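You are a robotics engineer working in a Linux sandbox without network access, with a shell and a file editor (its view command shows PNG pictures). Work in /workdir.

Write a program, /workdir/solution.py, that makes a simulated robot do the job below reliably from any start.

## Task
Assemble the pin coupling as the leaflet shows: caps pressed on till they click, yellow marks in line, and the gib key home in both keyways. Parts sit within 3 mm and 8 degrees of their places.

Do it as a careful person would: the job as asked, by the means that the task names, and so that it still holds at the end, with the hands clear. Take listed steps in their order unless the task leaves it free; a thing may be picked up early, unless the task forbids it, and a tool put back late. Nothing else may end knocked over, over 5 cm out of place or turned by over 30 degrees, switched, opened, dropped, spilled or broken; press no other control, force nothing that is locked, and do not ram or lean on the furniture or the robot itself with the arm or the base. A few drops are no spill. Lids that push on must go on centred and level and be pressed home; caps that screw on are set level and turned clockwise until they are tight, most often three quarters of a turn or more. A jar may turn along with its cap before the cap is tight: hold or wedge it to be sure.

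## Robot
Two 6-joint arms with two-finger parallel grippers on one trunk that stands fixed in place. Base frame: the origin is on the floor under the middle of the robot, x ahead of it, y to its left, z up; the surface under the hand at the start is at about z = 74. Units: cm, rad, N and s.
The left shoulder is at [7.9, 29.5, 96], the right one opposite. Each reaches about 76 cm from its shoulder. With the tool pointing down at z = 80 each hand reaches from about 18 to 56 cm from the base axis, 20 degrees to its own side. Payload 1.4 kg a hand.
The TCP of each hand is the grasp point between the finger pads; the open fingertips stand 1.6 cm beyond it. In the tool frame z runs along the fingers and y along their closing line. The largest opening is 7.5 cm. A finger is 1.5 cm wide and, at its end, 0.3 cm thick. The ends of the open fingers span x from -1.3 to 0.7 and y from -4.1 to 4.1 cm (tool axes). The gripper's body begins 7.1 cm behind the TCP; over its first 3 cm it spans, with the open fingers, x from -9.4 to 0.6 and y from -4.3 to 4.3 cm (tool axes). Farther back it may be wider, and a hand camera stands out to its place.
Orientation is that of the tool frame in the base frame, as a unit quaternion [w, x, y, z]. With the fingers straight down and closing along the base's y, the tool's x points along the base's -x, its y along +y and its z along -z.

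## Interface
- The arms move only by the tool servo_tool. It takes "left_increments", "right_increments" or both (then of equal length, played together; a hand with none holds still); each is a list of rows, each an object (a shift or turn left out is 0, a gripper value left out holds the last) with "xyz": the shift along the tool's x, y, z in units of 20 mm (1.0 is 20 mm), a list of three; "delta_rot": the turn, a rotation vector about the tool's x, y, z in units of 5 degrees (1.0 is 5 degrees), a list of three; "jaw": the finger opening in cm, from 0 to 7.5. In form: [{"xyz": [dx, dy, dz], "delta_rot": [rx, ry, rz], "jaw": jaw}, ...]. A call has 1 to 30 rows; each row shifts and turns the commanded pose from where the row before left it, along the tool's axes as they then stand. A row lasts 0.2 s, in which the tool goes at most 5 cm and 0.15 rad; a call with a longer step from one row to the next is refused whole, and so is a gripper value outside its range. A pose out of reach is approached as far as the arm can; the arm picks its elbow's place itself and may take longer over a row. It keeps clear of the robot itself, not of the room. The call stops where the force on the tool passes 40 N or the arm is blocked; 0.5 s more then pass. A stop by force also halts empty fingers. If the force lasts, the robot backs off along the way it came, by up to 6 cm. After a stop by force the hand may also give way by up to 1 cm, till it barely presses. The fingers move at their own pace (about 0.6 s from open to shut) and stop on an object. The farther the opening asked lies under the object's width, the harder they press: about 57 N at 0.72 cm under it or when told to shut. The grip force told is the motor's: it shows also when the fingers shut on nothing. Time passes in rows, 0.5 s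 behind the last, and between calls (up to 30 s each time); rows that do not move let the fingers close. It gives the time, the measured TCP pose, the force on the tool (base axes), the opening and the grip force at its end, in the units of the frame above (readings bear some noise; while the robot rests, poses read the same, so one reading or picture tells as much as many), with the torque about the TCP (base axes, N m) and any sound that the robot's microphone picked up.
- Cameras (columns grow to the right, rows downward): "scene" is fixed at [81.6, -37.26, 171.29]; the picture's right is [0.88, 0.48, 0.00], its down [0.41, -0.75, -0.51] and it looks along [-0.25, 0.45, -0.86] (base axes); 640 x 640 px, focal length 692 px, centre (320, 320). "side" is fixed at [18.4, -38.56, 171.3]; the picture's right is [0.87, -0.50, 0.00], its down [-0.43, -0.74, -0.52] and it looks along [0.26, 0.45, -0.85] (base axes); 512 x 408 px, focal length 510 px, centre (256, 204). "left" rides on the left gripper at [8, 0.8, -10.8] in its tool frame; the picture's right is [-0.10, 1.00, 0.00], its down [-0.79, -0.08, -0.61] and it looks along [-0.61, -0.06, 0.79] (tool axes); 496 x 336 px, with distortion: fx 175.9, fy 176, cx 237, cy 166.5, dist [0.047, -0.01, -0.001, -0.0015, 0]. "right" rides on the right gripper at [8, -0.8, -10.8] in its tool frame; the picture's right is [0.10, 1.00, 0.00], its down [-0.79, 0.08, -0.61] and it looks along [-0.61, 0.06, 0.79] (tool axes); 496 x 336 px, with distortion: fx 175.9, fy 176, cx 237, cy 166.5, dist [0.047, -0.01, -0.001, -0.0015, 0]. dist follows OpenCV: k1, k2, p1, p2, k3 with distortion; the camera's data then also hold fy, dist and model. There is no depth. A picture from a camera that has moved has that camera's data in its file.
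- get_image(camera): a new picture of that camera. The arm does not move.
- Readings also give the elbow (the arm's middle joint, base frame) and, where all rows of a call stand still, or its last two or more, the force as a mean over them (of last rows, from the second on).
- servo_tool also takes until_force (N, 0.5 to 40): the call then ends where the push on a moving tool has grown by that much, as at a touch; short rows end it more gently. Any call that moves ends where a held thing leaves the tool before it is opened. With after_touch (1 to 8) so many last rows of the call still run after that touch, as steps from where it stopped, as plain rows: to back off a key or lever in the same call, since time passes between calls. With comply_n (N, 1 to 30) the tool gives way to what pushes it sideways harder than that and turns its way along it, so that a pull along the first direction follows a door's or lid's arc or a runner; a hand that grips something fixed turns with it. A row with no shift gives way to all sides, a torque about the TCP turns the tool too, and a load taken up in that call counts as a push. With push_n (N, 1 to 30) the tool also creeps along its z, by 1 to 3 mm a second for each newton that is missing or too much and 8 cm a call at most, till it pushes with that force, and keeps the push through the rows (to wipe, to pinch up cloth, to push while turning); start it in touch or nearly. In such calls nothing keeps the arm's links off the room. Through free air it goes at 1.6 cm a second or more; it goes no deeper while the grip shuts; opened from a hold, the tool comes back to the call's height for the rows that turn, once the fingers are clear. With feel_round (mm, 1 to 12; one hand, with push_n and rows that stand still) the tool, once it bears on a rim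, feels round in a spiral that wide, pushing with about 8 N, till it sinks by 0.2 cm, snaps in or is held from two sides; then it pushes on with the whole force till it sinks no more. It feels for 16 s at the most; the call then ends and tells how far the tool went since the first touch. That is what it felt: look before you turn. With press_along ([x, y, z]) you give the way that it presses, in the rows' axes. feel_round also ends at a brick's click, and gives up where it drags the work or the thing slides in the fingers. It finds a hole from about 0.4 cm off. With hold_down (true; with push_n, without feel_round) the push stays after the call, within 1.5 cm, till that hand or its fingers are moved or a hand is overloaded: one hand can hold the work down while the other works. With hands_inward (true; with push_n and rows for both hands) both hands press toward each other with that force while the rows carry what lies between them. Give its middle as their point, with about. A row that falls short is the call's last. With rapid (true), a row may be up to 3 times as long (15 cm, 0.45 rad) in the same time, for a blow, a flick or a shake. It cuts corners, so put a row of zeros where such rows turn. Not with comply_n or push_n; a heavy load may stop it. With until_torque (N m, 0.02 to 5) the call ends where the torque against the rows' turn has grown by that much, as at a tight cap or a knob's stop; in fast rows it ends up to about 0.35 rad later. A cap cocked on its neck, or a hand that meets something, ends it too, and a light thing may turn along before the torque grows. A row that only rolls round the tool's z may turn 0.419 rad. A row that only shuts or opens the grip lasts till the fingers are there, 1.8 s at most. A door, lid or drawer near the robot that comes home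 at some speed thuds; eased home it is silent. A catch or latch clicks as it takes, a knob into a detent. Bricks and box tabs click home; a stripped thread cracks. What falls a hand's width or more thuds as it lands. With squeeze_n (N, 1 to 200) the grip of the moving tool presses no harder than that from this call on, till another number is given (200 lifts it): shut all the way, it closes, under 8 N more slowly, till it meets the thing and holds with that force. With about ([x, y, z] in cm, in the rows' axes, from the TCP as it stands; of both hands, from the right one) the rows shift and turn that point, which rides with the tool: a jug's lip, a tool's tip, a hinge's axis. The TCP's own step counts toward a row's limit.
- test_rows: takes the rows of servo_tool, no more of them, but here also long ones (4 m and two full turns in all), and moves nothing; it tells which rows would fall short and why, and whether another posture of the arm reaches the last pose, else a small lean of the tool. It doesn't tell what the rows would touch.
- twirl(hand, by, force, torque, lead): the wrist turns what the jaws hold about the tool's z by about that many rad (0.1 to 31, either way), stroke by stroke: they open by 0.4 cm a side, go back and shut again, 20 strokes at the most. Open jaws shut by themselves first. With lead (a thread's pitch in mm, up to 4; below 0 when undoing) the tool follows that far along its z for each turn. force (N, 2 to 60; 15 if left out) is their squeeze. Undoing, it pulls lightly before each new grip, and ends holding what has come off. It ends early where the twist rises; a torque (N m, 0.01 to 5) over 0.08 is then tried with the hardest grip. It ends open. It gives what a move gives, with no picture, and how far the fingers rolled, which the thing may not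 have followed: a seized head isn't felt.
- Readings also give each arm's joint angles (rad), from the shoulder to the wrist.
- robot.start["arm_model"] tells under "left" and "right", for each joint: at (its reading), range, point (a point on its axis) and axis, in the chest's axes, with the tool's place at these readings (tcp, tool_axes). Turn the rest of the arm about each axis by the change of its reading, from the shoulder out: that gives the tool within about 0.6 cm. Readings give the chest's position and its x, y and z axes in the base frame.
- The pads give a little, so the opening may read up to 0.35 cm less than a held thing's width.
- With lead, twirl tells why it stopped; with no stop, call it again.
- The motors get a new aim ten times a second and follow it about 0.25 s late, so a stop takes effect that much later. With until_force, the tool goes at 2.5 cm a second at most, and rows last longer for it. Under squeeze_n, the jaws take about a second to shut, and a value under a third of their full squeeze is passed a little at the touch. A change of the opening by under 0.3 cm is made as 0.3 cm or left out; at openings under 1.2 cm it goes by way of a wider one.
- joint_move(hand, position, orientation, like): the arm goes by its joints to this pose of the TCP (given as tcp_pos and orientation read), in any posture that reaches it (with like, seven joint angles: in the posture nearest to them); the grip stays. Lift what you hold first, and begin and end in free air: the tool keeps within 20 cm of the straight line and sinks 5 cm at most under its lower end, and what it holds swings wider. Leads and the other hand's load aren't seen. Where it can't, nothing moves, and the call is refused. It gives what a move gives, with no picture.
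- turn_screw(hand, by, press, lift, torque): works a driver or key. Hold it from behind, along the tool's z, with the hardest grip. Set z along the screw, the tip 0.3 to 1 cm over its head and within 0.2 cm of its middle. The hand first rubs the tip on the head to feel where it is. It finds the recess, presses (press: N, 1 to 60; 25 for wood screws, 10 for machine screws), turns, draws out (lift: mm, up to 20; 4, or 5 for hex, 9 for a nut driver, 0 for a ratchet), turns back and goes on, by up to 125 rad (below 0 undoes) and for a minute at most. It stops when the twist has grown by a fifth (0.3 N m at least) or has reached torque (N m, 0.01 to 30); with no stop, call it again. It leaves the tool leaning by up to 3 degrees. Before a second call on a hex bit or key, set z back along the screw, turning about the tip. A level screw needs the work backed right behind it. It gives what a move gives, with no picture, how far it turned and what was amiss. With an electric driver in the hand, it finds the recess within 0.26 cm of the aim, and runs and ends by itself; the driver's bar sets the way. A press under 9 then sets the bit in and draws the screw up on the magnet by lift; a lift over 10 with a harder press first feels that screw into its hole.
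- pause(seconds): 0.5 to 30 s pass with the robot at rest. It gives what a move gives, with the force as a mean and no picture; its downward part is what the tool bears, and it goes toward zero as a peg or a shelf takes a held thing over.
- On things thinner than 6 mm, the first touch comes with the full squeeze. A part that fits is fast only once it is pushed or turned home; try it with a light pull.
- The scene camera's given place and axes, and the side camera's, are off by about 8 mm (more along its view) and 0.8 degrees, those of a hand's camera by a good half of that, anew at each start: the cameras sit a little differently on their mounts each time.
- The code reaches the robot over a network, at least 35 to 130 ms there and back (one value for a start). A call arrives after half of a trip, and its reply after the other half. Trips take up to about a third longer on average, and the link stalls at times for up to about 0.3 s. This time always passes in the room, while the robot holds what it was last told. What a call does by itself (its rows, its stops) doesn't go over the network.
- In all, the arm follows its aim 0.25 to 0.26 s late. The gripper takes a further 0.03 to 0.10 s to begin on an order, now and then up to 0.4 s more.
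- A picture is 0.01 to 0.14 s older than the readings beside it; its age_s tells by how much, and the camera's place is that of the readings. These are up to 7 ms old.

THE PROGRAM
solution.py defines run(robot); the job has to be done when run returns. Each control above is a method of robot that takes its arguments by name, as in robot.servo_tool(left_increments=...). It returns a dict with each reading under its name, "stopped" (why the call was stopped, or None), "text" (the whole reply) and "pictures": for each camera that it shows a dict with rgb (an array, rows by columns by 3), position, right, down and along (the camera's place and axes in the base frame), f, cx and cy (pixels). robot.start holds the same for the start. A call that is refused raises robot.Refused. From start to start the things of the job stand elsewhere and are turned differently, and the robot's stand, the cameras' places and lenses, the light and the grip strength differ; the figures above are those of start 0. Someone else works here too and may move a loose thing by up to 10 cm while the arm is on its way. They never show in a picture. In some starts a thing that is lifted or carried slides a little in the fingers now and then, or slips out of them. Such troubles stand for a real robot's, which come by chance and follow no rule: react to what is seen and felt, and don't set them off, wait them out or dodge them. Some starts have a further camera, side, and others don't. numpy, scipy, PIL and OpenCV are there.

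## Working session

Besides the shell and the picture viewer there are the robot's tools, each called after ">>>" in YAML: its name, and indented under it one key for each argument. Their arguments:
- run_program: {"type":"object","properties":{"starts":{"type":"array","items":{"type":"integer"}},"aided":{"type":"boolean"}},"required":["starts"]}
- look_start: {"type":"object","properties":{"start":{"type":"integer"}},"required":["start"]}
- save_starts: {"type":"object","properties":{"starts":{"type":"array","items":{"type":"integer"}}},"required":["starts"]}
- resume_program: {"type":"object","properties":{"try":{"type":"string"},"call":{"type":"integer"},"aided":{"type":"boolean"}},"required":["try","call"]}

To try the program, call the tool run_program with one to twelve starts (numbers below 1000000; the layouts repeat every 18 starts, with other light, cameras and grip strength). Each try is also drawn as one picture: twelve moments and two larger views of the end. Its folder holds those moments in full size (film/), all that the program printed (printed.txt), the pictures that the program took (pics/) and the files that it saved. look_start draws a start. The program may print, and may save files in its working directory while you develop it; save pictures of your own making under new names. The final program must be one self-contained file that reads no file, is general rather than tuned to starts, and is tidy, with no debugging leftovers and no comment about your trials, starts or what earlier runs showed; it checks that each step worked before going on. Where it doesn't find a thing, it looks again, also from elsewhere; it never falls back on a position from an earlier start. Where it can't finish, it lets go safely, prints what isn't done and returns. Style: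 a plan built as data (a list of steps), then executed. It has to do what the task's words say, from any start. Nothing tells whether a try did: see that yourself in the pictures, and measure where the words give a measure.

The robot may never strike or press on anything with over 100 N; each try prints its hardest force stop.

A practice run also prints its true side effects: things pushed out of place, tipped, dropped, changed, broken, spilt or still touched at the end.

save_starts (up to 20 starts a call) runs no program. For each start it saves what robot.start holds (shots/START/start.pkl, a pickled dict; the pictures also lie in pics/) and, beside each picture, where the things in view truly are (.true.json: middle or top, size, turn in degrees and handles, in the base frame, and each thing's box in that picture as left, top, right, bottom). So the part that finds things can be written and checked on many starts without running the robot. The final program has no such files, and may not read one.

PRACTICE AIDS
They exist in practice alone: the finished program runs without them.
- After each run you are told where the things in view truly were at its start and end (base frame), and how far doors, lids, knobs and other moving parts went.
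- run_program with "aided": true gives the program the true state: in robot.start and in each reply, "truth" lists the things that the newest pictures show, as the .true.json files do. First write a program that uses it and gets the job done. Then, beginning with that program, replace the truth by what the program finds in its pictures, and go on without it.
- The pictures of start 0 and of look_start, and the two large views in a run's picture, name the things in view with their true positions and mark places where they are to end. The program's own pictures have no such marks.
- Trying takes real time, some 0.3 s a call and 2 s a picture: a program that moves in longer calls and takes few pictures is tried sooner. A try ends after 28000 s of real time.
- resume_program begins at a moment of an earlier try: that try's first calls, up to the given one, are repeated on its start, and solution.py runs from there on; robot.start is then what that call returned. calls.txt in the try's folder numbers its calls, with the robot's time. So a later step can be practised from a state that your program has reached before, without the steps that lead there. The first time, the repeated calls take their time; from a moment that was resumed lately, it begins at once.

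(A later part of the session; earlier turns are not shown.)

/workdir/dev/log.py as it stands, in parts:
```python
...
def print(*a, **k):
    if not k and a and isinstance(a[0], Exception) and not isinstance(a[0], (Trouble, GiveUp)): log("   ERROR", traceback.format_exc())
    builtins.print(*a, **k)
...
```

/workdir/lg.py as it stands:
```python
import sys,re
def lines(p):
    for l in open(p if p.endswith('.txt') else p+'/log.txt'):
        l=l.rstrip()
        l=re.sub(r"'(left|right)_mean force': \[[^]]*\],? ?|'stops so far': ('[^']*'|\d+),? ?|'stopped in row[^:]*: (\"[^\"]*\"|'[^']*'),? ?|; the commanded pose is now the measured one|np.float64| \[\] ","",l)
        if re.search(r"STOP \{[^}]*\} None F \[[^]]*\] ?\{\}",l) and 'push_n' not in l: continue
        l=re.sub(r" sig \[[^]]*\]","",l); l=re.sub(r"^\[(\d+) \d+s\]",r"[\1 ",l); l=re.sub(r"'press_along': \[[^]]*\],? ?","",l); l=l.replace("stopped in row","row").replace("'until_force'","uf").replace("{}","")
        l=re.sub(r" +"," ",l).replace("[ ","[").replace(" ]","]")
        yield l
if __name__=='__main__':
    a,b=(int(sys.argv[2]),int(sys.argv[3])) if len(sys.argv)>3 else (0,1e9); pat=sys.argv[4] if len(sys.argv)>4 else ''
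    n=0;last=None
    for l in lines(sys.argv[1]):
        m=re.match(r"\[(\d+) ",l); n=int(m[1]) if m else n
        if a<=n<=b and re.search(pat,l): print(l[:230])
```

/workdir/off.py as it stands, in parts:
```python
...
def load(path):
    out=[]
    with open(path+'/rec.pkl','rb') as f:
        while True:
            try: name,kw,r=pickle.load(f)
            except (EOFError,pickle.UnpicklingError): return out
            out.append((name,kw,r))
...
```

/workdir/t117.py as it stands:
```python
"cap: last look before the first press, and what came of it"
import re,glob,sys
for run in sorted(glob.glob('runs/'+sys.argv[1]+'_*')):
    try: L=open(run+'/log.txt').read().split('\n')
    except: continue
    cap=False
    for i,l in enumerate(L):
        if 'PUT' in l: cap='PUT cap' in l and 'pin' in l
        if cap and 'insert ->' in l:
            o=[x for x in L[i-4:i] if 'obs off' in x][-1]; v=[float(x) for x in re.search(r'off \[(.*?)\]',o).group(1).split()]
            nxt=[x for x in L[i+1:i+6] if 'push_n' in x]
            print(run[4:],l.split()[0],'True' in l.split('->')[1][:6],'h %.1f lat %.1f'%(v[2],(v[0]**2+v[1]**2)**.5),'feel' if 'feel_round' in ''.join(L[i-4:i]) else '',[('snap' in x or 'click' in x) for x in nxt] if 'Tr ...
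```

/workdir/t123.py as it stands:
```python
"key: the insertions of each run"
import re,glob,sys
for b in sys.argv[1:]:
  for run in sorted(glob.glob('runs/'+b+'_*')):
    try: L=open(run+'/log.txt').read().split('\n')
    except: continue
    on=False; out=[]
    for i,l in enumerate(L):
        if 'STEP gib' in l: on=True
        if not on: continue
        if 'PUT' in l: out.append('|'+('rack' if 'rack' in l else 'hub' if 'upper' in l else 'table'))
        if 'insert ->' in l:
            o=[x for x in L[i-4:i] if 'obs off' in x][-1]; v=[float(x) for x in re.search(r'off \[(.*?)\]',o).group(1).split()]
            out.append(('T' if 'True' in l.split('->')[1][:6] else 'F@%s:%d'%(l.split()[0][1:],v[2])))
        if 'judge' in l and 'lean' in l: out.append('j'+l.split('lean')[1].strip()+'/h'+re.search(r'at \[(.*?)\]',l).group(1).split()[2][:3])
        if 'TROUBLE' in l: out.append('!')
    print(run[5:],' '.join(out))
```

>>> run_program:
  starts: [160,161,162,163,164,165,166,167,168,169,170,171]

```text
start 160: the program ran to its end; ended at 767 s after 716 calls; force stops 0; side effects: none; picture: runs/023_start160/film.png
truly, at the start (base frame, cm): drive pin middle [60.3, 24.1, 76.2], turned 174.0 degrees; brass pin washer middle [41.9, 36.3, 76.2], turned -89.0 degrees; rubber buffer middle [38.0, -8.6, 74.8], turned -106.0 degrees; drive pin middle [55.5, 8.9, 76.2], turned -114.0 degrees; brass pin washer middle [42.0, 31.5, 76.2], turned -89.0 degrees; rubber buffer middle [50.8, -23.8, 74.8], turned -55.0 degrees; drive pin middle [27.3, 8.1, 76.2], turned -100.0 degrees; brass pin washer middle [42.0, 26.7, 76.2], turned -89.0 degrees; rubber buffer middle [33.8, 6.1, 74.8], turned 73.0 degrees; drive pin middle [43.6, -5.8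, 76.2], turned -156.0 degrees; brass pin washer middle [42.1, 21.9, 76.2], turned -89.0 degrees; rubber buffer middle [35.1, -45.6, 74.8], turned 160.0 degrees; centring piece middle [60.6, 13.4, 75.1], turned -29.0 degrees; upper coupling half middle [57.2, -7.1, 75.7], turned -133.0 degrees; keywayed shaft middle [57.1, 44.9, 77.1], turned 53.0 degrees; gib key middle [50.3, 23.9, 76.5], turned -97.0 degrees
truly, at the end (base frame, cm): rubber buffer middle [48.4, 1.6, 80.9], turned -90.0 degrees; rubber buffer middle [43.6, 6.4, 80.9], turned -52.0 degrees; drive pin middle [43.6, 6.4, 80.2], turned -56.0 degrees; rubber buffer middle [48.4, 6.4, 80.9], turned 119.0 degrees; rubber buffer middle [43.6, 1.5, 80.9], turned -132.0 degrees; upper coupling half middle [46.0, 4.0, 81.9], turned -90.0 degrees; keywayed shaft middle [46.0, 4.0, 83.9], turned -90.0 degrees; gib key middle [46.0, 2.5, 83.0], turned -90.0 degrees; red retaining cap middle [48.4, 6.4, 82.3], turned 71.0 degrees; red retaining cap middle [43.6, 6.4, 82.3], turned -46.0 degrees; red retaining cap middle [43.6, 1.6, 82.3], turned 165.0 degrees; red retaining cap middle [48.4, 1.6, 82.3], turned -94.0 degrees; pin block middle [33.0, 31.0, 75.0], turned -90.0 degrees; washer rail middle [42.0, 29.1, 75.2], turned -89.0 degrees; shaft block middle [51.1, 30.7, 75.0], turned -98.0 degrees
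The coupling is assembled.

start 161: the program ran to its end; ended at 750 s after 773 calls; force stops 0; side effects: none; picture: runs/023_start161/film.png
truly, at the start (base frame, cm): drive pin middle [64.0, 1.5, 76.2], turned -148.0 degrees; brass pin washer middle [48.6, 29.4, 76.2], turned -100.0 degrees; rubber buffer middle [48.8, -49.7, 74.8], turned 136.0 degrees; drive pin middle [35.4, -9.0, 76.2], turned 154.0 degrees; brass pin washer middle [47.7, 24.7, 76.2], turned -100.0 degrees; rubber buffer middle [37.4, -23.2, 74.8], turned -49.0 degrees; drive pin middle [53.0, 8.9, 76.2], turned 107.0 degrees; brass pin washer middle [46.9, 20.0, 76.2], turned -100.0 degrees; rubber buffer middle [60.1, -22.0, 74.8], turned -11.0 degrees; drive pin middle [32.5, 23.0, 76.2], turned 113.0 degrees; brass pin washer middle [46.0, 15.2, 76.2], turned -100.0 degrees; rubber buffer middle [39.7, -9.5, 74.8], turned 154.0 degrees; centring piece middle [30.4, 18.2, 75.1], turned -2.0 degrees; upper coupling half middle [47.9, -22.0, 75.7], turned -45.0 degrees; keywayed shaft middle [39.0, -2.0, 77.1], turned 105.0 degrees; gib key middle [59.5, 10.2, 76.5], turned -120.0 degrees
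truly, at the end (base frame, cm): drive pin middle [53.4, -3.6, 80.2], turned -131.0 degrees; rubber buffer middle [48.6, -8.3, 80.9], turned -161.0 degrees; drive pin middle [48.6, -3.6, 80.2], turned -160.0 degrees; rubber buffer middle [48.6, -3.5, 80.9], turned -61.0 degrees; drive pin middle [53.4, -8.4, 80.1], turned 64.0 degrees; rubber buffer middle [53.4, -8.3, 80.9], turned -23.0 degrees; drive pin middle [48.6, -8.4, 80.1], turned 161.0 degrees; brass pin washer middle [53.4, -3.5, 79.9], turned -116.0 degrees; rubber buffer middle [53.4, -3.5, 80.9], turned 151.0 degrees; centring piece middle [51.0, -6.0, 79.7], turned -32.0 degrees; upper coupling half middle [51.0, -5.9, 81.9], turned -89.0 degrees; keywayed shaft middle [51.0, -5.9, 83.9], turned -88.0 degrees; gib key middle [51.0, -7.3, 83.0], turned -90.0 degrees; red retaining cap middle [53.4, -3.6, 82.3], turned -50.0 degrees; red retaining cap middle [48.6, -3.6, 82.3], turned 121.0 degrees; red retaining cap middle [53.4, -8.4, 82.3], turned -80.0 degrees
The coupling is assembled.

start 162: the program ran to its end; ended at 813 s after 806 calls; force stops 0; side effects: none; picture: runs/023_start162/film.png
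truly, at the start (base frame, cm): drive pin middle [50.2, 20.7, 76.2], turned 7.0 degrees; brass pin washer middle [46.9, 43.9, 76.2], turned -93.0 degrees; rubber buffer middle [64.2, 5.7, 74.8], turned -58.0 degrees; drive pin middle [37.8, 54.4, 76.2], turned -46.0 degrees; brass pin washer middle [46.6, 39.1, 76.2], turned -93.0 degrees; rubber buffer middle [49.4, -28.3, 74.8], turned 151.0 degrees; drive pin middle [39.2, 22.4, 76.2], turned -52.0 degrees; brass pin washer middle [46.4, 34.3, 76.2], turned -93.0 degrees; rubber buffer middle [59.6, -5.2, 74.8], turned 113.0 degrees; drive pin middle [43.5, 16.4, 76.2], turned -126.0 degrees; brass pin washer middle [46.1, 29.5, 76.2], turned -93.0 degrees; rubber buffer middle [48.1, -9.7, 74.8], turned 7.0 degrees; centring piece middle [64.9, 24.8, 75.1], turned 125.0 degrees; upper coupling half middle [64.4, -18.6, 75.7], turned 171.0 degrees; keywayed shaft middle [49.3, 57.2, 77.1], turned 2.0 degrees; gib key middle [56.8, 32.4, 76.5], turned -99.0 degrees
truly, at the end (base frame, cm): drive pin middle [53.4, 11.4, 80.2], turned 22.0 degrees; brass pin washer middle [48.6, 6.6, 79.9], turned -92.0 degrees; rubber buffer middle [53.4, 11.5, 80.9], turned 9.0 degrees; drive pin middle [48.6, 6.6, 80.2], turned -78.0 degrees; brass pin washer middle [48.6, 11.4, 79.9], turned -140.0 degrees; rubber buffer middle [48.6, 6.6, 80.9], turned -164.0 degrees; drive pin middle [48.6, 11.4, 80.2], turned -68.0 degrees; brass pin washer middle [53.4, 6.6, 79.9], turned -138.0 degrees; rubber buffer middle [53.4, 6.7, 80.9], turned 80.0 degrees; drive pin middle [53.4, 6.6, 80.2], turned -143.0 degrees; brass pin washer middle [53.4, 11.4, 79.9], turned -75.0 degrees; rubber buffer middle [48.6, 11.4, 80.9], turned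 35.0 degrees; centring piece middle [51.0, 9.0, 79.7], turned 95.0 degrees; upper coupling half middle [51.0, 9.1, 81.9], turned -89.0 degrees; keywayed shaft middle [51.0, 9.1, 83.9], turned -91.0 degrees; gib key middle [51.1, 7.7, 83.0], turned -88.0 degrees
The coupling is assembled.

start 163: the program ran to its end; ended at 972 s after 902 calls; force stops 0; side effects: none; picture: runs/023_start163/film.png
truly, at the start (base frame, cm): drive pin middle [29.3, 29.2, 76.2], turned 81.0 degrees; brass pin washer middle [47.7, 34.2, 76.2], turned -102.0 degrees; rubber buffer middle [34.2, -19.5, 74.8], turned -138.0 degrees; drive pin middle [62.2, 2.9, 76.2], turned 83.0 degrees; brass pin washer middle [46.7, 29.5, 76.2], turned -102.0 degrees; rubber buffer middle [67.7, 2.7, 74.8], turned 179.0 degrees; drive pin middle [41.6, 8.7, 76.2], turned 162.0 degrees; brass pin washer middle [45.7, 24.8, 76.2], turned -102.0 degrees; rubber buffer middle [40.8, -23.4, 74.8], turned -127.0 degrees; drive pin middle [58.8, 1.7, 74.8], turned -122.0 degrees; brass pin washer middle [44.8, 20.1, 76.2], turned -102.0 degrees; rubber buffer middle [32.6, -23.8, 74.8], turned 88.0 degrees; centring piece middle [55.2, 19.8, 75.1], turned 152.0 degrees; upper coupling half middle [49.4, -13.8, 75.7], turned 68.0 degrees; keywayed shaft middle [65.5, 42.7, 77.1], turned -138.0 degrees; gib key middle [59.9, 22.2, 76.5], turned -88.0 degrees
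truly, at the end (base frame, cm): drive pin middle [48.6, 6.4, 80.1], turned 112.0 degrees; rubber buffer middle [48.6, 6.4, 80.9], turned -107.0 degrees; brass pin washer middle [48.6, 6.4, 79.9], turned -149.0 degrees; rubber buffer middle [53.4, 6.5, 80.9], turned -147.0 degrees; drive pin middle [53.4, 1.6, 80.2], turned 162.0 degrees; rubber buffer middle [53.4, 1.7, 80.9], turned -145.0 degrees; drive pin middle [48.6, 1.6, 80.2], turned -63.0 degrees; brass pin washer middle [53.4, 6.4, 79.9], turned -75.0 degrees; rubber buffer middle [48.6, 1.6, 80.9], turned 68.0 degrees; centring piece middle [51.0, 4.0, 79.7], turned 138.0 degrees; upper coupling half middle [51.0, 4.1, 81.9], turned -90.0 degrees; keywayed shaft middle [51.0, 4.1, 83.9], turned -92.0 degrees; gib key middle [51.0, 2.6, 83.0], turned -88.0 degrees; red retaining cap middle [48.6, 1.6, 82.3], turned -35.0 degrees; red retaining cap middle [53.4, 1.6, 82.3], turned 158.0 degrees; red retaining cap middle [48.6, 6.4, 82.3], turned 72.0 degrees
The coupling is assembled.

start 164: the program ran to its end; ended at 1033 s after 961 calls; force stops 0; side effects: none; picture: runs/023_start164/film.png
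truly, at the start (base frame, cm): drive pin middle [58.6, -6.1, 76.2], turned -134.0 degrees; brass pin washer middle [39.4, 27.2, 76.2], turned -85.0 degrees; rubber buffer middle [53.7, 5.2, 74.8], turned -130.0 degrees; drive pin middle [46.2, 4.6, 76.2], turned -156.0 degrees; brass pin washer middle [39.8, 22.4, 76.2], turned -85.0 degrees; rubber buffer middle [36.1, -4.9, 74.8], turned 32.0 degrees; drive pin middle [60.1, 23.0, 76.2], turned -34.0 degrees; brass pin washer middle [40.3, 17.6, 76.2], turned -85.0 degrees; rubber buffer middle [53.9, -44.6, 74.8], turned 145.0 degrees; drive pin middle [60.1, 5.5, 76.2], turned -39.0 degrees; brass pin washer middle [40.7, 12.9, 76.2], turned -85.0 degrees; rubber buffer middle [34.2, -48.9, 74.8], turned -142.0 degrees; centring piece middle [49.1, 10.7, 75.1], turned -34.0 degrees; upper coupling half middle [34.1, -21.8, 75.7], turned 179.0 degrees; keywayed shaft middle [39.3, 2.7, 77.1], turned 25.0 degrees; gib key middle [53.4, 12.7, 76.5], turned -92.0 degrees
truly, at the end (base frame, cm): rubber buffer middle [48.4, -3.5, 80.9], turned -100.0 degrees; rubber buffer middle [48.4, -8.3, 80.9], turned -11.0 degrees; rubber buffer middle [43.6, -3.5, 80.9], turned 172.0 degrees; rubber buffer middle [43.6, -8.4, 80.9], turned -84.0 degrees; upper coupling half middle [46.0, -5.9, 81.9], turned -90.0 degrees; keywayed shaft middle [46.0, -5.8, 83.9], turned -89.0 degrees; gib key middle [46.0, -7.3, 83.0], turned -90.0 degrees; red retaining cap middle [43.6, -3.6, 82.3], turned -81.0 degrees; red retaining cap middle [43.6, -8.4, 82.3], turned 35.0 degrees; red retaining cap middle [48.4, -3.6, 82.3], turned -148.0 degrees; red retaining cap middle [48.4, -8.4, 82.3], turned 148.0 degrees; pin block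 middle [33.9, 22.6, 75.0], turned -90.0 degrees; washer rail middle [40.1, 20.0, 75.2], turned -85.0 degrees; shaft block middle [53.5, 19.5, 75.0], turned -92.0 degrees
the fingers missed the pin
the gib key doesn't go in
no room to put the gib key in as it is held
the fingers missed the gib key
The coupling is assembled.

start 165: the program ran to its end; ended at 934 s after 821 calls; force stops 0; side effects: none; picture: runs/023_start165/film.png
truly, at the start (base frame, cm): drive pin middle [43.6, 11.6, 76.2], turned 29.0 degrees; brass pin washer middle [49.5, 27.3, 76.2], turned -93.0 degrees; rubber buffer middle [34.3, -25.3, 74.8], turned -138.0 degrees; drive pin middle [34.7, 0.8, 76.2], turned 91.0 degrees; brass pin washer middle [49.2, 22.5, 76.2], turned -93.0 degrees; rubber buffer middle [54.7, -42.9, 74.8], turned -160.0 degrees; drive pin middle [68.2, 20.7, 76.2], turned 169.0 degrees; brass pin washer middle [49.0, 17.7, 76.2], turned -93.0 degrees; rubber buffer middle [48.8, -22.7, 74.8], turned -117.0 degrees; drive pin middle [39.2, -22.0, 76.2], turned -147.0 degrees; brass pin washer middle [48.7, 13.0, 76.2], turned -93.0 degrees; rubber buffer middle [33.3, -38.9, 74.8], turned 68.0 degrees; centring piece middle [66.5, 2.2, 75.1], turned 161.0 degrees; upper coupling half middle [60.6, -28.7, 75.7], turned -48.0 degrees; keywayed shaft middle [69.3, 15.5, 77.1], turned 87.0 degrees; gib key middle [56.1, 8.4, 76.5], turned -94.0 degrees
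truly, at the end (base frame, cm): drive pin middle [48.6, -8.6, 80.2], turned -30.0 degrees; brass pin washer middle [48.6, -13.3, 79.9], turned -87.0 degrees; rubber buffer middle [53.4, -13.3, 80.9], turned -154.0 degrees; drive pin middle [53.4, -13.4, 80.2], turned 45.0 degrees; brass pin washer middle [48.6, -8.5, 79.9], turned -119.0 degrees; rubber buffer middle [48.6, -13.3, 80.9], turned -131.0 degrees; drive pin middle [48.6, -13.4, 80.2], turned 170.0 degrees; brass pin washer middle [53.4, -13.3, 79.9], turned -151.0 degrees; rubber buffer middle [53.4, -8.5, 80.9], turned -102.0 degrees; drive pin middle [53.4, -8.6, 80.2], turned -134.0 degrees; brass pin washer middle [53.4, -8.5, 79.9], turned -105.0 degrees; rubber buffer middle [48.6, -8.5, 80.9], turned 84.0 degrees; centring piece middle [51.0, -11.0, 79.7], turned 162.0 degrees; upper coupling half middle [51.0, -10.9, 81.9], turned -90.0 degrees; keywayed shaft middle [51.0, -10.8, 83.9], turned -91.0 degrees; gib key middle [51.0, -12.3, 83.0], turned -90.0 degrees
the gib key doesn't go in
The coupling is assembled.

start 166: the program ran to its end; ended at 813 s after 785 calls; force stops 0; side effects: none; picture: runs/023_start166/film.png
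truly, at the start (base frame, cm): drive pin middle [43.3, 7.3, 75.0], turned 130.0 degrees; brass pin washer middle [49.6, 21.8, 76.2], turned -99.0 degrees; rubber buffer middle [38.4, -45.6, 74.8], turned -146.0 degrees; drive pin middle [45.3, -13.0, 77.0], turned -85.0 degrees; brass pin washer middle [48.8, 17.1, 76.2], turned -99.0 degrees; rubber buffer middle [38.9, -52.5, 74.8], turned 26.0 degrees; drive pin middle [37.0, -5.9, 76.2], turned -26.0 degrees; brass pin washer middle [48.1, 12.3, 76.2], turned -99.0 degrees; rubber buffer middle [62.4, -12.9, 74.8], turned 121.0 degrees; drive pin middle [41.1, -5.5, 76.2], turned -58.0 degrees; brass pin washer middle [47.4, 7.6, 76.2], turned -99.0 degrees; rubber buffer middle [64.1, -36.5, 74.8], turned -54.0 degrees; centring piece middle [46.1, -3.4, 75.1], turned -41.0 degrees; upper coupling half middle [47.4, -39.2, 75.7], turned 10.0 degrees; keywayed shaft middle [64.6, 1.6, 77.1], turned 174.0 degrees; gib key middle [57.5, 12.5, 76.5], turned -90.0 degrees
truly, at the end (base frame, cm): rubber buffer middle [48.6, -8.5, 80.9], turned -113.0 degrees; rubber buffer middle [48.6, -13.3, 80.9], turned 75.0 degrees; rubber buffer middle [53.4, -8.5, 80.9], turned 122.0 degrees; rubber buffer middle [53.4, -13.3, 80.9], turned -49.0 degrees; centring piece middle [51.0, -10.9, 79.7], turned -102.0 degrees; upper coupling half middle [51.0, -10.9, 81.9], turned -90.0 degrees; keywayed shaft middle [51.0, -10.8, 83.9], turned -93.0 degrees; gib key middle [51.0, -12.3, 83.0], turned -91.0 degrees; red retaining cap middle [48.6, -8.5, 82.3], turned 137.0 degrees; red retaining cap middle [53.4, -8.5, 82.3], turned -132.0 degrees; red retaining cap middle [48.6, -13.3, 82.3], turned 129.0 degrees; red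 retaining cap middle [53.4, -13.4, 82.3], turned 41.0 degrees; pin block middle [38.1, 13.9, 75.0], turned -88.0 degrees; washer rail middle [48.5, 14.7, 75.2], turned -99.0 degrees; shaft block middle [57.5, 19.3, 75.0], turned -90.0 degrees
the cap isn't where it was
The coupling is assembled.

start 167: the program ran to its end; ended at 759 s after 686 calls; force stops 0; side effects: none; picture: runs/023_start167/film.png
truly, at the start (base frame, cm): drive pin middle [64.3, 13.4, 76.2], turned -71.0 degrees; brass pin washer middle [38.0, 28.2, 76.2], turned -90.0 degrees; rubber buffer middle [21.7, -3.4, 74.8], turned 32.0 degrees; drive pin middle [34.2, 6.3, 76.2], turned -21.0 degrees; brass pin washer middle [38.0, 23.4, 76.2], turned -90.0 degrees; rubber buffer middle [21.7, -41.5, 74.8], turned -23.0 degrees; drive pin middle [21.7, 20.9, 76.2], turned 27.0 degrees; brass pin washer middle [38.0, 18.6, 76.2], turned -90.0 degrees; rubber buffer middle [43.6, -32.0, 74.8], turned -60.0 degrees; drive pin middle [54.8, 30.4, 76.2], turned -124.0 degrees; brass pin washer middle [38.0, 13.8, 76.2], turned -90.0 degrees; rubber buffer middle [29.3, -11.1, 74.8], turned 101.0 degrees; centring piece middle [28.8, 5.8, 75.1], turned -173.0 degrees; upper coupling half middle [32.7, -21.5, 75.7], turned 29.0 degrees; keywayed shaft middle [49.5, -0.4, 77.1], turned -7.0 degrees; gib key middle [45.8, 14.0, 76.5], turned -88.0 degrees
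truly, at the end (base frame, cm): drive pin middle [43.4, -8.4, 80.2], turned -88.0 degrees; brass pin washer middle [38.5, -8.4, 79.9], turned 166.0 degrees; rubber buffer middle [43.3, -8.4, 80.9], turned -73.0 degrees; drive pin middle [43.4, -3.6, 80.2], turned -36.0 degrees; brass pin washer middle [38.6, -3.6, 79.9], turned -152.0 degrees; rubber buffer middle [38.5, -8.4, 80.9], turned 98.0 degrees; drive pin middle [38.6, -3.6, 80.2], turned 103.0 degrees; brass pin washer middle [43.3, -8.4, 79.9], turned -120.0 degrees; rubber buffer middle [38.5, -3.6, 80.9], turned -11.0 degrees; drive pin middle [38.6, -8.4, 80.2], turned 146.0 degrees; brass pin washer middle [43.4, -3.6, 79.9], turned -120.0 degrees; rubber buffer middle [43.3, -3.6, 80.9], turned 70.0 degrees; centring piece middle [41.0, -6.0, 79.7], turned 155.0 degrees; upper coupling half middle [41.0, -5.9, 81.9], turned -90.0 degrees; keywayed shaft middle [41.0, -6.0, 83.9], turned -92.0 degrees; gib key middle [40.9, -7.4, 83.0], turned -90.0 degrees
The coupling is assembled.

start 168: the program ran to its end; ended at 837 s after 806 calls; force stops 0; side effects: none; picture: runs/023_start168/film.png
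truly, at the start (base frame, cm): drive pin middle [69.8, 10.8, 76.2], turned -125.0 degrees; brass pin washer middle [52.2, 24.6, 76.2], turned -88.0 degrees; rubber buffer middle [41.7, -37.6, 74.8], turned 179.0 degrees; drive pin middle [49.2, 30.7, 76.2], turned 22.0 degrees; brass pin washer middle [52.3, 19.8, 76.2], turned -88.0 degrees; rubber buffer middle [46.3, -26.1, 74.8], turned 162.0 degrees; drive pin middle [42.5, 9.7, 76.2], turned 26.0 degrees; brass pin washer middle [52.5, 15.0, 76.2], turned -88.0 degrees; rubber buffer middle [38.5, -12.9, 74.8], turned -69.0 degrees; drive pin middle [40.0, -6.8, 76.2], turned -150.0 degrees; brass pin washer middle [52.6, 10.2, 76.2], turned -88.0 degrees; rubber buffer middle [54.9, -27.2, 74.8], turned -131.0 degrees; centring piece middle [50.5, 39.0, 75.1], turned -105.0 degrees; upper coupling half middle [60.9, -17.4, 75.7], turned -151.0 degrees; keywayed shaft middle [51.9, 44.7, 77.1], turned 10.0 degrees; gib key middle [63.0, 24.6, 76.5], turned -82.0 degrees
truly, at the end (base frame, cm): brass pin washer middle [53.6, -3.3, 79.9], turned -60.0 degrees; rubber buffer middle [53.6, -3.3, 80.9], turned -135.0 degrees; drive pin middle [53.6, -3.4, 80.2], turned 8.0 degrees; brass pin washer middle [53.6, 1.5, 79.9], turned -106.0 degrees; rubber buffer middle [58.4, -3.4, 80.9], turned 145.0 degrees; drive pin middle [53.6, 1.4, 80.2], turned 25.0 degrees; brass pin washer middle [58.4, -3.4, 79.9], turned -105.0 degrees; rubber buffer middle [58.4, 1.4, 80.9], turned -85.0 degrees; drive pin middle [58.4, -3.4, 80.2], turned 179.0 degrees; rubber buffer middle [53.6, 1.5, 80.9], turned -107.0 degrees; centring piece middle [56.0, -0.9, 79.7], turned -150.0 degrees; upper coupling half middle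 [56.0, -0.9, 81.9], turned -90.0 degrees; keywayed shaft middle [56.0, -0.9, 83.9], turned -93.0 degrees; gib key middle [56.0, -2.3, 83.0], turned -89.0 degrees; red retaining cap middle [58.4, -3.4, 82.3], turned 36.0 degrees; red retaining cap middle [58.4, 1.4, 82.3], turned -133.0 degrees
the buffer isn't where it was
The coupling is assembled.

start 169: the program ran to its end; ended at 850 s after 821 calls; force stops 0; side effects: none; picture: runs/023_start169/film.png
truly, at the start (base frame, cm): drive pin middle [33.1, 25.9, 76.2], turned -53.0 degrees; brass pin washer middle [48.6, 25.8, 76.2], turned -86.0 degrees; rubber buffer middle [49.6, -0.3, 74.8], turned 48.0 degrees; drive pin middle [51.7, 4.9, 76.2], turned -104.0 degrees; brass pin washer middle [48.9, 21.0, 76.2], turned -86.0 degrees; rubber buffer middle [41.1, -13.6, 74.8], turned 69.0 degrees; drive pin middle [42.3, 23.5, 76.2], turned 142.0 degrees; brass pin washer middle [49.3, 16.3, 76.2], turned -86.0 degrees; rubber buffer middle [31.8, -36.4, 74.8], turned -88.0 degrees; drive pin middle [55.8, 27.8, 76.2], turned -74.0 degrees; brass pin washer middle [49.6, 11.5, 76.2], turned -86.0 degrees; rubber buffer middle [37.6, -19.3, 74.8], turned -122.0 degrees; centring piece middle [66.5, 24.7, 75.1], turned 24.0 degrees; upper coupling half middle [54.9, -49.5, 75.7], turned -100.0 degrees; keywayed shaft middle [61.6, -12.5, 77.1], turned -31.0 degrees; gib key middle [68.6, -2.5, 76.5], turned -78.0 degrees
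truly, at the end (base frame, cm): brass pin washer middle [48.6, -13.4, 79.9], turned -74.0 degrees; rubber buffer middle [53.3, -8.6, 80.9], turned 50.0 degrees; brass pin washer middle [48.5, -8.6, 79.9], turned -120.0 degrees; rubber buffer middle [53.3, -13.4, 80.9], turned 42.0 degrees; brass pin washer middle [53.3, -13.4, 79.9], turned -149.0 degrees; rubber buffer middle [48.5, -13.4, 80.9], turned -9.0 degrees; brass pin washer middle [53.3, -8.6, 79.9], turned -106.0 degrees; rubber buffer middle [48.5, -8.6, 80.9], turned -136.0 degrees; centring piece middle [51.0, -11.0, 79.7], turned -21.0 degrees; upper coupling half middle [50.9, -11.0, 81.9], turned -91.0 degrees; keywayed shaft middle [50.9, -10.9, 83.9], turned -90.0 degrees; gib key middle [51.0, -12.4, 83.0], turned -90.0 degrees; red retaining cap middle [48.6, -13.4, 82.3], turned 63.0 degrees; red retaining cap middle [53.4, -13.4, 82.3], turned 73.0 degrees; red retaining cap middle [48.6, -8.6, 82.3], turned 179.0 degrees; red retaining cap middle [53.4, -8.6, 82.3], turned 146.0 degrees
no way for the right hand
no room to put the gib key in as it is held
no room to put the gib key in as it is held
The coupling is assembled.

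start 170: the program ran to its end; ended at 1022 s after 928 calls; force stops 0; side effects: none; picture: runs/023_start170/film.png
truly, at the start (base frame, cm): drive pin middle [62.2, 22.7, 76.2], turned 61.0 degrees; brass pin washer middle [37.7, 17.3, 76.2], turned -101.0 degrees; rubber buffer middle [32.4, -36.4, 74.8], turned 95.0 degrees; drive pin middle [50.9, -10.8, 76.2], turned 90.0 degrees; brass pin washer middle [36.8, 12.6, 76.2], turned -101.0 degrees; rubber buffer middle [48.4, -32.0, 74.8], turned -106.0 degrees; drive pin middle [30.7, -10.1, 76.2], turned 142.0 degrees; brass pin washer middle [35.9, 7.9, 76.2], turned -101.0 degrees; rubber buffer middle [53.5, -27.9, 74.8], turned 19.0 degrees; drive pin middle [44.3, -21.0, 77.0], turned 12.0 degrees; brass pin washer middle [35.1, 3.1, 76.2], turned -101.0 degrees; rubber buffer middle [43.2, -38.4, 74.8], turned 16.0 degrees; centring piece middle [38.1, 23.8, 75.1], turned -169.0 degrees; upper coupling half middle [41.3, -55.8, 75.7], turned 107.0 degrees; keywayed shaft middle [43.1, 20.4, 77.1], turned 146.0 degrees; gib key middle [49.0, 4.2, 76.5], turned -90.0 degrees
truly, at the end (base frame, cm): drive pin middle [38.6, -18.3, 80.2], turned 33.0 degrees; brass pin washer middle [38.6, -18.3, 79.9], turned -134.0 degrees; rubber buffer middle [38.6, -13.5, 80.9], turned 103.0 degrees; drive pin middle [43.4, -18.4, 80.2], turned 61.0 degrees; rubber buffer middle [43.4, -18.3, 80.9], turned -105.0 degrees; drive pin middle [38.6, -13.5, 80.2], turned 95.0 degrees; rubber buffer middle [43.5, -13.5, 80.9], turned 50.0 degrees; rubber buffer middle [38.6, -18.3, 80.9], turned 55.0 degrees; upper coupling half middle [41.0, -15.9, 81.9], turned -90.0 degrees; keywayed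 shaft middle [41.1, -15.8, 83.9], turned -91.0 degrees; gib key middle [41.1, -17.3, 83.0], turned -91.0 degrees; red retaining cap middle [38.6, -18.3, 82.3], turned -155.0 degrees; red retaining cap middle [43.4, -13.6, 82.3], turned 117.0 degrees; red retaining cap middle [38.6, -13.5, 82.3], turned -116.0 degrees; red retaining cap middle [43.4, -18.4, 82.3], turned -40.0 degrees; pin block middle [27.6, 11.8, 75.0], turned -91.0 degrees
the gib key doesn't go in
the gib key left the fingers
The coupling is assembled.

start 171: the program ran to its end; ended at 849 s after 777 calls; force stops 0; side effects: none; picture: runs/023_start171/film.png
truly, at the start (base frame, cm): drive pin middle [69.0, 32.5, 76.2], turned -111.0 degrees; brass pin washer middle [45.0, 30.2, 76.2], turned -74.0 degrees; rubber buffer middle [35.8, -11.8, 74.8], turned -34.0 degrees; drive pin middle [43.9, 41.5, 76.2], turned 27.0 degrees; brass pin washer middle [46.4, 25.6, 76.2], turned -74.0 degrees; rubber buffer middle [47.0, -25.1, 74.8], turned 58.0 degrees; drive pin middle [63.9, 22.3, 76.2], turned 136.0 degrees; brass pin washer middle [47.7, 21.0, 76.2], turned -74.0 degrees; rubber buffer middle [52.3, -6.0, 74.8], turned 40.0 degrees; drive pin middle [34.8, 0.7, 76.2], turned -147.0 degrees; brass pin washer middle [49.1, 16.4, 76.2], turned -74.0 degrees; rubber buffer middle [40.8, -20.5, 74.8], turned 95.0 degrees; centring piece middle [65.5, 39.3, 75.1], turned -101.0 degrees; upper coupling half middle [50.9, -15.7, 75.7], turned -3.0 degrees; keywayed shaft middle [42.3, 10.5, 77.1], turned 29.0 degrees; gib key middle [58.7, 28.9, 76.5], turned -86.0 degrees
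truly, at the end (base frame, cm): drive pin middle [48.6, 6.4, 80.2], turned -138.0 degrees; brass pin washer middle [48.6, 1.7, 79.9], turned -59.0 degrees; rubber buffer middle [53.4, 1.7, 80.9], turned -2.0 degrees; drive pin middle [48.6, 1.6, 80.2], turned 14.0 degrees; brass pin washer middle [48.6, 6.5, 79.9], turned -103.0 degrees; rubber buffer middle [48.6, 1.7, 80.9], turned 88.0 degrees; drive pin middle [53.4, 6.5, 80.2], turned 135.0 degrees; brass pin washer middle [53.4, 1.7, 79.9], turned -90.0 degrees; rubber buffer middle [53.4, 6.5, 80.9], turned 39.0 degrees; drive pin middle [53.4, 1.6, 80.2], turned -132.0 degrees; brass pin washer middle [53.4, 6.5, 79.9], turned -45.0 degrees; rubber buffer middle [48.6, 6.5, 80.9], turned 96.0 degrees; centring piece middle [51.0, 4.1, 79.7], turned -146.0 degrees; upper coupling half middle [51.0, 4.1, 81.9], turned -90.0 degrees; keywayed shaft middle [51.0, 4.1, 83.9], turned -93.0 degrees; gib key middle [51.0, 2.7, 83.0], turned -90.0 degrees
The coupling is assembled.
```

```bash
cd /workdir && grep -H -E 'TROUBLE|ERROR' runs/023_*/log.txt | cut -c1-200 | head -40; python3 -W ignore t135.py 023 | head -50; python3 -W ignore t117.py 023 | head -60
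```

```text
runs/023_start164/log.txt:[139 165s]    TROUBLE the fingers missed the pin
runs/023_start164/log.txt:[789 814s]    TROUBLE the gib key doesn't go in
runs/023_start164/log.txt:[852 902s]    TROUBLE no room to put the gib key in as it is held
runs/023_start164/log.txt:[950 1016s]    TROUBLE the fingers missed the gib key
runs/023_start165/log.txt:[748 846s]    TROUBLE the gib key doesn't go in
runs/023_start166/log.txt:[511 541s]    TROUBLE the cap isn't where it was
runs/023_start168/log.txt:[353 378s]    TROUBLE the buffer isn't where it was
runs/023_start169/log.txt:[190 222s]    TROUBLE no way for the right hand
runs/023_start169/log.txt:[711 718s]    TROUBLE no room to put the gib key in as it is held
runs/023_start169/log.txt:[753 763s]    TROUBLE no room to put the gib key in as it is held
runs/023_start170/log.txt:[807 858s]    TROUBLE the gib key doesn't go in
runs/023_start170/log.txt:[842 901s]    TROUBLE the gib key left the fingers
023_start160 key 0.1/0@714 pin 0.1/0@714 was 0.1/0@714 | was:0.93/1 was:0.93/0 was:0.94/0 was:0.95/1 gib:0.91/1
023_start161 key 0.0/0@771 pin 0.0/0@771 was 0.1/0@771 | was:0.83/0 was:0.90/0 was:0.93/1 was:0.94/1 gib:0.83/0
023_start162 key 0.1/0@804 pin 0.1/0@804 was 0.1/0@804 | was:0.93/2 was:0.93/0 was:0.94/0 was:0.95/1 gib:0.88/0 gib:0.84/0
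023_start163 key 0.1/0@900 pin 0.1/0@900 was 0.0/0@900 | was:0.94/2 was:0.93/1 was:0.94/1 was:0.96/1 gib:0.91/0 gib:0.90/0
023_start164 key 0.1/0@961 pin 1.9/0@961 was 0.1/0@961 | was:0.91/1 was:0.91/1 was:0.92/0 was:0.93/0 gib:0.91/0 gib:0.78/1 gib:0.96/13
023_start165 key 0.6/0@819 pin 0.1/1@819 was 0.2/0@819 | was:0.90/0 was:0.90/0 was:0.92/2 was:0.93/0 gib:0.89/4 gib:0.94/2
023_start166 key 0.1/0@783 pin 0.0/0@783 was 0.0/0@783 | was:0.92/0 was:0.93/0 was:0.91/1 was:0.91/1 gib:0.81/1
023_start167 key 0.1/1@683 pin 0.0/0@683 was 0.1/0@683 | was:0.91/1 was:0.92/1 was:0.95/0 was:0.94/1 gib:0.88/2
023_start168 key 0.5/1@804 pin 0.1/0@804 was 0.0/0@804 | was:0.84/2 was:0.90/2 was:0.93/1 was:0.90/1 gib:0.89/1 gib:0.93/1
023_start169 key 0.1/0@820 pin 0.2/1@820 was 0.2/0@820 | was:0.89/2 was:0.89/2 was:0.92/1 was:0.92/0 gib:0.86/2 gib:0.94/2 gib:0.93/2
023_start170 key 0.2/0@926 pin 0.9/1@905 was 0.2/0@926 | was:0.87/0 was:0.88/1 was:0.90/1 was:0.91/1 gib:0.85/2 gib:0.93/21 gib:0.93/4
023_start171 key 0.3/1@775 pin 0.0/0@775 was 0.0/0@775 | was:0.93/1 was:0.94/0 was:0.94/0 was:0.93/1 gib:0.90/3 gib:0.86/1
/023_start160 [491 True h 1.0 lat 1.0  [True]
/023_start160 [527 True h 0.3 lat 2.0  [True]
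/023_start160 [560 True h 2.4 lat 0.8  [True]
/023_start160 [588 True h 1.3 lat 0.2  [True]
/023_start161 [540 True h 1.5 lat 3.7  [True]
/023_start161 [574 True h 1.0 lat 1.1  [True]
/023_start161 [611 True h 0.5 lat 1.2  [True]
/023_start161 [645 True h 1.2 lat 0.7  [True]
/023_start162 [519 False h 5.0 lat 0.9  
/023_start162 [539 False h 5.7 lat 1.7 feel 
/023_start162 [550 True h 1.5 lat 0.3  [True]
/023_start162 [586 True h 0.8 lat 0.8  [True]
/023_start162 [617 True h 1.8 lat 0.8  [True]
/023_start162 [647 True h 0.6 lat 2.3  [True]
/023_start163 [578 True h 0.6 lat 1.1  [True]
/023_start163 [610 True h 1.1 lat 3.1  [True]
/023_start163 [640 False h 6.9 lat 2.6  
/023_start163 [650 True h 0.1 lat 1.0  [True]
/023_start163 [684 False h 5.2 lat 1.4  
/023_start163 [698 True h 0.9 lat 0.5 feel [False]
/023_start164 [520 True h 1.1 lat 2.5 feel [True]
/023_start164 [548 True h 0.6 lat 0.7  [True]
/023_start164 [582 True h 2.0 lat 0.4  [True]
/023_start164 [616 True h 2.2 lat 0.9 feel [True]
/023_start165 [462 False h 4.9 lat 1.0  
/023_start165 [472 True h 0.9 lat 0.9  [True]
/023_start165 [511 True h 0.7 lat 2.0 feel [True]
/023_start165 [540 True h 0.5 lat 0.3  [True]
/023_start165 [571 True h 2.8 lat 0.3  [True]
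/023_start166 [562 False h 5.2 lat 3.6  
/023_start166 [572 True h 1.0 lat 2.2  [True]
/023_start166 [601 True h 0.5 lat 0.8  [True]
/023_start166 [637 True h 0.6 lat 0.4  [True]
/023_start166 [668 True h 0.1 lat 4.1  [True]
/023_start167 [465 True h 0.8 lat 0.5  [True]
/023_start167 [496 True h 0.4 lat 0.9  [True]
/023_start167 [529 True h 1.0 lat 0.3  [True]
/023_start167 [560 True h 0.8 lat 1.0  [True]
/023_start168 [507 False h 6.8 lat 3.1  
/023_start168 [521 True h 0.5 lat 1.3 feel [True]
/023_start168 [557 True h 2.2 lat 0.8  [True]
/023_start168 [592 True h 0.3 lat 1.8  [True]
/023_start168 [623 False h 6.4 lat 1.8  
/023_start168 [636 True h -0.4 lat 0.2 feel [False]
/023_start169 [494 True h 1.5 lat 4.0  [True]
/023_start169 [531 True h -0.6 lat 0.5  [False]
/023_start169 [561 False h 5.0 lat 1.9  
/023_start169 [574 True h -0.8 lat 0.5 feel [False]
/023_start169 [602 False h 5.5 lat 1.4  
/023_start169 [616 True h 0.2 lat 0.7 feel [False]
/023_start170 [453 True h 0.4 lat 0.4  [True]
/023_start170 [483 True h 0.8 lat 0.5  [True]
/023_start170 [511 True h 1.9 lat 1.4  [False, False]
/023_start170 [629 True h 0.5 lat 0.2  [True]
/023_start171 [480 True h 1.1 lat 3.1  [True]
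/023_start171 [508 False h 6.5 lat 5.7  
/023_start171 [518 True h 2.0 lat 3.7  [False, False]
/023_start171 [575 True h 1.1 lat 1.0 feel [True]
/023_start171 [611 True h 1.0 lat 0.3  [True]
```

```bash
cd /workdir && python3 -W ignore t123.py 023 | cut -c1-220 | head -60; ls runs/023_start164; grep -c thud runs/023_*/log.txt
```

```text
023_start160 |hub T j0/h-0.
023_start161 |hub T j0/h-0.
023_start162 |rack T j18/h0.8 |hub T j1/h0.6
023_start163 |rack T j19/h0.8 |hub T j0/h0.5
023_start164 |hub F@736:28 F@761:24 F@787:26 ! |rack F@808:16 T j18/h-1. j18/h-1. j0/h0. |hub ! |rack T j17/h0.6 |hub F@907:24 T j0/h22. j0/h20. !
023_start165 |hub F@710:24 F@727:25 F@747:24 ! |rack T j19/h0.7 j19/h0.8 |hub T j0/h0.2
023_start166 |hub T j0/h0.1
023_start167 |hub T j0/h0.0
023_start168 |rack T j18/h0.4 |hub T j0/h0.1
023_start169 |hub ! |rack T j19/h-0. |hub ! |rack T j19/h0.7 |hub T j0/h-0. j0/h-0.
023_start170 |hub F@763:30 F@786:24 F@806:23 ! |rack T j19/h0.8 |hub ! |rack T j16/h0.5 |hub T j0/h0.7
023_start171 |rack T j19/h0.6 |hub T j0/h0.2
calls.txt
film
film.png
log.txt
meta.pkl
pics
printed.txt
rec.pkl
solution.py
state_127_pin3.pkl
state_181_pin4.pkl
state_214_washer1.pkl
state_249_washer2.pkl
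state_26_centringpiece.pkl
state_281_washer3.pkl
state_311_washer4.pkl
state_352_buffer1.pkl
state_389_buffer2.pkl
state_423_buffer3.pkl
state_453_buffer4.pkl
state_490_cap1.pkl
state_528_cap2.pkl
state_556_cap3.pkl
state_590_cap4.pkl
state_624_upperhalf.pkl
state_62_pin1.pkl
state_659_shaft.pkl
state_696_gibkey.pkl
state_94_pin2.pkl
runs/023_start160/log.txt:0
runs/023_start161/log.txt:0
runs/023_start162/log.txt:0
runs/023_start163/log.txt:0
runs/023_start164/log.txt:0
runs/023_start165/log.txt:0
runs/023_start166/log.txt:0
runs/023_start167/log.txt:0
runs/023_start168/log.txt:0
runs/023_start169/log.txt:0
runs/023_start170/log.txt:0
runs/023_start171/log.txt:0
```

```bash
cd /workdir && cat t117.py; python3 - <<'E'
import pickle,glob
for d in sorted(glob.glob('runs/023_start*')):
    r=pickle.load(open(d+'/rec.pkl','rb'))
    print(d,type(r),len(r))
    break
print(type(r[5]), r[5] if not isinstance(r[5],(tuple,list)) else [type(x) for x in r[5]])
E
```

```text
"cap: last look before the first press, and what came of it"
import re,glob,sys
for run in sorted(glob.glob('runs/'+sys.argv[1]+'_*')):
    try: L=open(run+'/log.txt').read().split('\n')
    except: continue
    cap=False
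    for i,l in enumerate(L):
        if 'PUT' in l: cap='PUT cap' in l and 'pin' in l
        if cap and 'insert ->' in l:
            o=[x for x in L[i-4:i] if 'obs off' in x][-1]; v=[float(x) for x in re.search(r'off \[(.*?)\]',o).group(1).split()]
            nxt=[x for x in L[i+1:i+6] if 'push_n' in x]
            print(run[4:],l.split()[0],'True' in l.split('->')[1][:6],'h %.1f lat %.1f'%(v[2],(v[0]**2+v[1]**2)**.5),'feel' if 'feel_round' in ''.join(L[i-4:i]) else '',[('snap' in x or 'click' in x) for x in nxt] if 'True' in l.split('->')[1][:6] else '')
runs/023_start160 <class 'tuple'> 3Traceback (most recent call last):
  File "<stdin>", line 6, in <module>
IndexError: tuple index out of range
```

```bash
cd /workdir && python3 -W ignore lg.py runs/023_start170 505 640 | cut -c1-190 | head -120
```

```text
[505 obs off [0.05 2.99 19.22] lean 0.7 low:0.69/3 cap:0.77/1 | low:0.72/1 pin:0.48/0 cap:0.73/12
[508 obs off [-0.05 0.22 11.83] lean 1.3 low:0.70/3 cap:0.77/1 | low:0.70/1 pin:0.42/0 cap:0.68/1
[509 STOP {uf: 8.0} row 9 (right hand): force F [3.1 -1.3 1.5]
[511 obs off [-1.08 0.92 1.91] lean 0.7 low:0.69/1 cap:0.93/1 | low:0.72/1 pin:0.54/0 cap:0.44/0
[511 insert -> True {'feel': False}
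[512 STOP {'push_n': 25, } None F [8.4 -7.6 24.6]
[515 obs off [-2.1 1.92 1.41] lean 2.3 low:0.72/3 cap:0.96/2 | low:0.72/0 pin:0.28/0 cap:0.40/1
[516 STOP {'push_n': 30, } None F [8.9 -8.4 28.3]
[519 obs off [-2.23 2.32 1.12] lean 5.2 low:0.70/1 cap:0.96/3 | low:0.72/1 pin:0.45/0 cap:0.55/1
[523 obs off [-0.03 -0.08 -0.26] lean 0.0 low:0.69/1 cap:0.95/0 | low:0.72/0 pin:0.89/1 cap:0.72/0
[523 judge 1.95 [2.01, 1.75] at [0.04 -0.08 -0.26] lean 1
[523 AGAIN cap [-0.03 -0.08 -0.26]
[523 PICK cap [38.71 -13.63 81.82] right tilt 14 head 30 open 3.0 cost 0.3
[525 confirm [38.71 -13.63 81.85] rate/sur (0.93, 2.4)
[527 confirm [38.72 -13.63 81.86] rate/sur (0.92, 2.0)
[532 picked w 1.5 grip err mm/deg [0.02 0. 0.83 -0. -0.83 0.03]
[533 STOP {'push_n': 25, } None F [0.3 0. 24.]
[536 obs off [-0.13 0.26 3.07] lean 1.8 low:0.76/2 pin:1.03/1 cap:0.74/1 | low:0.67/1 cap:0.42/1
[537 STOP {'push_n': 30, } None F [-0.9 -1.2 26.5]
[540 obs off [-1.1 -0.16 4.49] lean 2.7 low:0.76/1 pin:1.00/0 cap:0.76/0 | low:0.67/1 cap:0.28/0
[544 obs off [-0.07 -0.1 0.2] lean 0.1 low:0.75/0 cap:0.92/0 | low:0.68/1 cap:0.71/0
[544 judge 1.91 [1.98, 1.74] at [-0.12 -0.05 0.2] lean 1
[544 AGAIN cap [-0.08 -0.1 0.2]
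[544 PICK cap [38.72 -13.63 81.87] right tilt 14 head -15 open 3.0 cost 0.3
[546 confirm [38.72 -13.63 81.87] rate/sur (0.67, 0.6)
[548 confirm [38.71 -13.64 81.86] rate/sur (0.66, 1.0)
[553 picked w 1.5 grip err mm/deg [0.33 0. 0.9 0. -0.6 -0.46]
[554 STOP {'push_n': 25, } None F [-2.8 -0.6 23.1]
[557 obs off [-0.6 1.52 -3.67] lean 0.4 low:0.75/0 pin:0.84/1 cap:0.84/6 | low:0.68/1
[558 STOP {'push_n': 30, } None F [-3.7 -1.1 26.3]
[561 obs off [-0.82 1.74 -3.29] lean 1.0 low:0.76/1 cap:0.75/1 | low:0.68/1
[565 obs off [-0.33 0.12 -0.13] lean 0.0 low:0.75/0 cap:0.70/1 | low:0.68/1 cap:0.69/2
[565 judge 1.71 [1.71, 1.7] at [-0.34 0.03 -0.13] lean 1
[565 AGAIN cap [-0.32 0.12 -0.13]
[565 PICK cap [38.7 -13.67 81.84] right tilt 15 head 75 open 3.0 cost 0.4
[567 confirm [38.7 -13.67 81.84] rate/sur (0.93, 0.2)
[569 confirm [38.71 -13.67 81.84] rate/sur (0.91, 1.3)
[574 picked w 1.5 grip err mm/deg [0.92 0. 1.02 0. -0.68 -0.06]
[575 STOP {'push_n': 25, } None F [-0.4 -2. 24.4]
[578 obs off [0.84 -1.18 6.23] lean 1.2 low:0.64/1 pin:0.91/1 cap:0.75/1 | low:0.67/1 pin:0.30/0 cap:0.55/2
[579 STOP {'push_n': 30, } None F [-1.5 -1.7 26.6]
[582 obs off [1.6 -1.37 6.45] lean 2.0 low:0.64/1 pin:0.63/0 cap:0.77/1 | low:0.67/1 cap:0.49/1
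[586 obs off [-0.45 -0.12 0.12] lean 0.1 low:0.62/1 cap:0.93/4 | low:0.68/1 pin:0.42/0 cap:0.71/1
[586 judge 1.9 [1.96, 1.73] at [-0.24 0.41 0.12] lean 1
[586 AGAIN cap [-0.46 -0.12 0.12]
[586 PICK cap [38.71 -13.65 81.87] right tilt 14 head -60 open 3.0 cost 0.5
[588 confirm [38.72 -13.63 81.85] rate/sur (0.67, 1.6)
[590 confirm [38.72 -13.62 81.85] rate/sur (0.7, 0.8)
[595 picked w 1.5 grip err mm/deg [0.11 -0. 0.86 -0. 0.19 -0.01]
[596 STOP {'push_n': 25, } None F [-3.3 -2. 23.4]{'heard': 'snap'}
[599 obs off [-0.77 1.34 3.63] lean 0.0 low:0.76/0 pin:0.85/3 cap:0.56/0 | low:0.70/1 pin:0.35/0 cap:0.59/0
[603 obs off [0.13 0.11 -0.89] lean 0.0 low:0.75/0 cap:0.75/1 | low:0.70/1 cap:0.68/0
[603 judge 1.77 [1.79, 1.7] at [-0.04 0.17 -0.89] lean 1
[603 STEP cap 4
[603 PICK cap [57.99 -12.33 73.92] right tilt 25 head 45 open 3.0 cost 1.5
[605 confirm [57.95 -12.28 73.89] rate/sur (0.87, 0.6)
[607 confirm [57.97 -12.28 73.88] rate/sur (0.85, 0.7)
[612 picked w 1.5 grip err mm/deg [0.27 -0. -0.73 0. -0.12 -0.2]
[614 PUT cap [38.71 -18.44 81.86] (0.6,) pin
[615 watch from [13.24 36.57 10.39] right tilt 24 head 15
[617 obs off [-2.68 1.75 18.92] lean 0.6 low:0.77/2 pin:0.67/1 cap:0.60/1 | low:0.73/1 cap:0.63/4
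[620 obs off [-2.16 -0.58 10.72] lean 0.2 low:0.78/1 pin:0.64/2 cap:0.47/1 | low:0.73/1 cap:0.50/1
[623 obs off [0.9 -1.06 11.3] lean 0.0 low:0.78/1 pin:0.57/2 cap:0.43/0 | low:0.73/1 cap:0.63/1
[626 obs off [0.86 0.12 11.16] lean 0.3 low:0.78/1 pin:0.59/0 cap:0.46/1 | low:0.72/1 cap:0.57/0
[627 STOP {uf: 8.0} row 8 (right hand): force F [-1.7 -0.3 -0.5]
[629 obs off [0.11 0.17 0.49] lean 1.2 low:0.80/0 pin:0.87/1 cap:0.66/2 | low:0.72/1
[629 insert -> True {'feel': False}
[630 STOP {'push_n': 25, } None F [-7.4 -2.5 24.2]{'heard': 'snap'}
[633 obs off [3.37 1.32 7.39] lean 0.5 low:0.79/1 cap:0.58/3 | low:0.72/1
[637 obs off [-0.11 -0.1 -0.17] lean 0.0 low:0.77/1 cap:0.70/1 | low:0.72/1 cap:0.60/0
[637 judge 1.71 [1.73, 1.6] at [-0.14 -0.07 -0.17] lean 1
[637 STEP upper half
[637 PICK upper half [41.26 -56.18 74.] right tilt 15 head -73 open 5.2 cost 0.4
[639 confirm [40.98 -55.98 74.01] rate/sur (0.78, 2.2)
```

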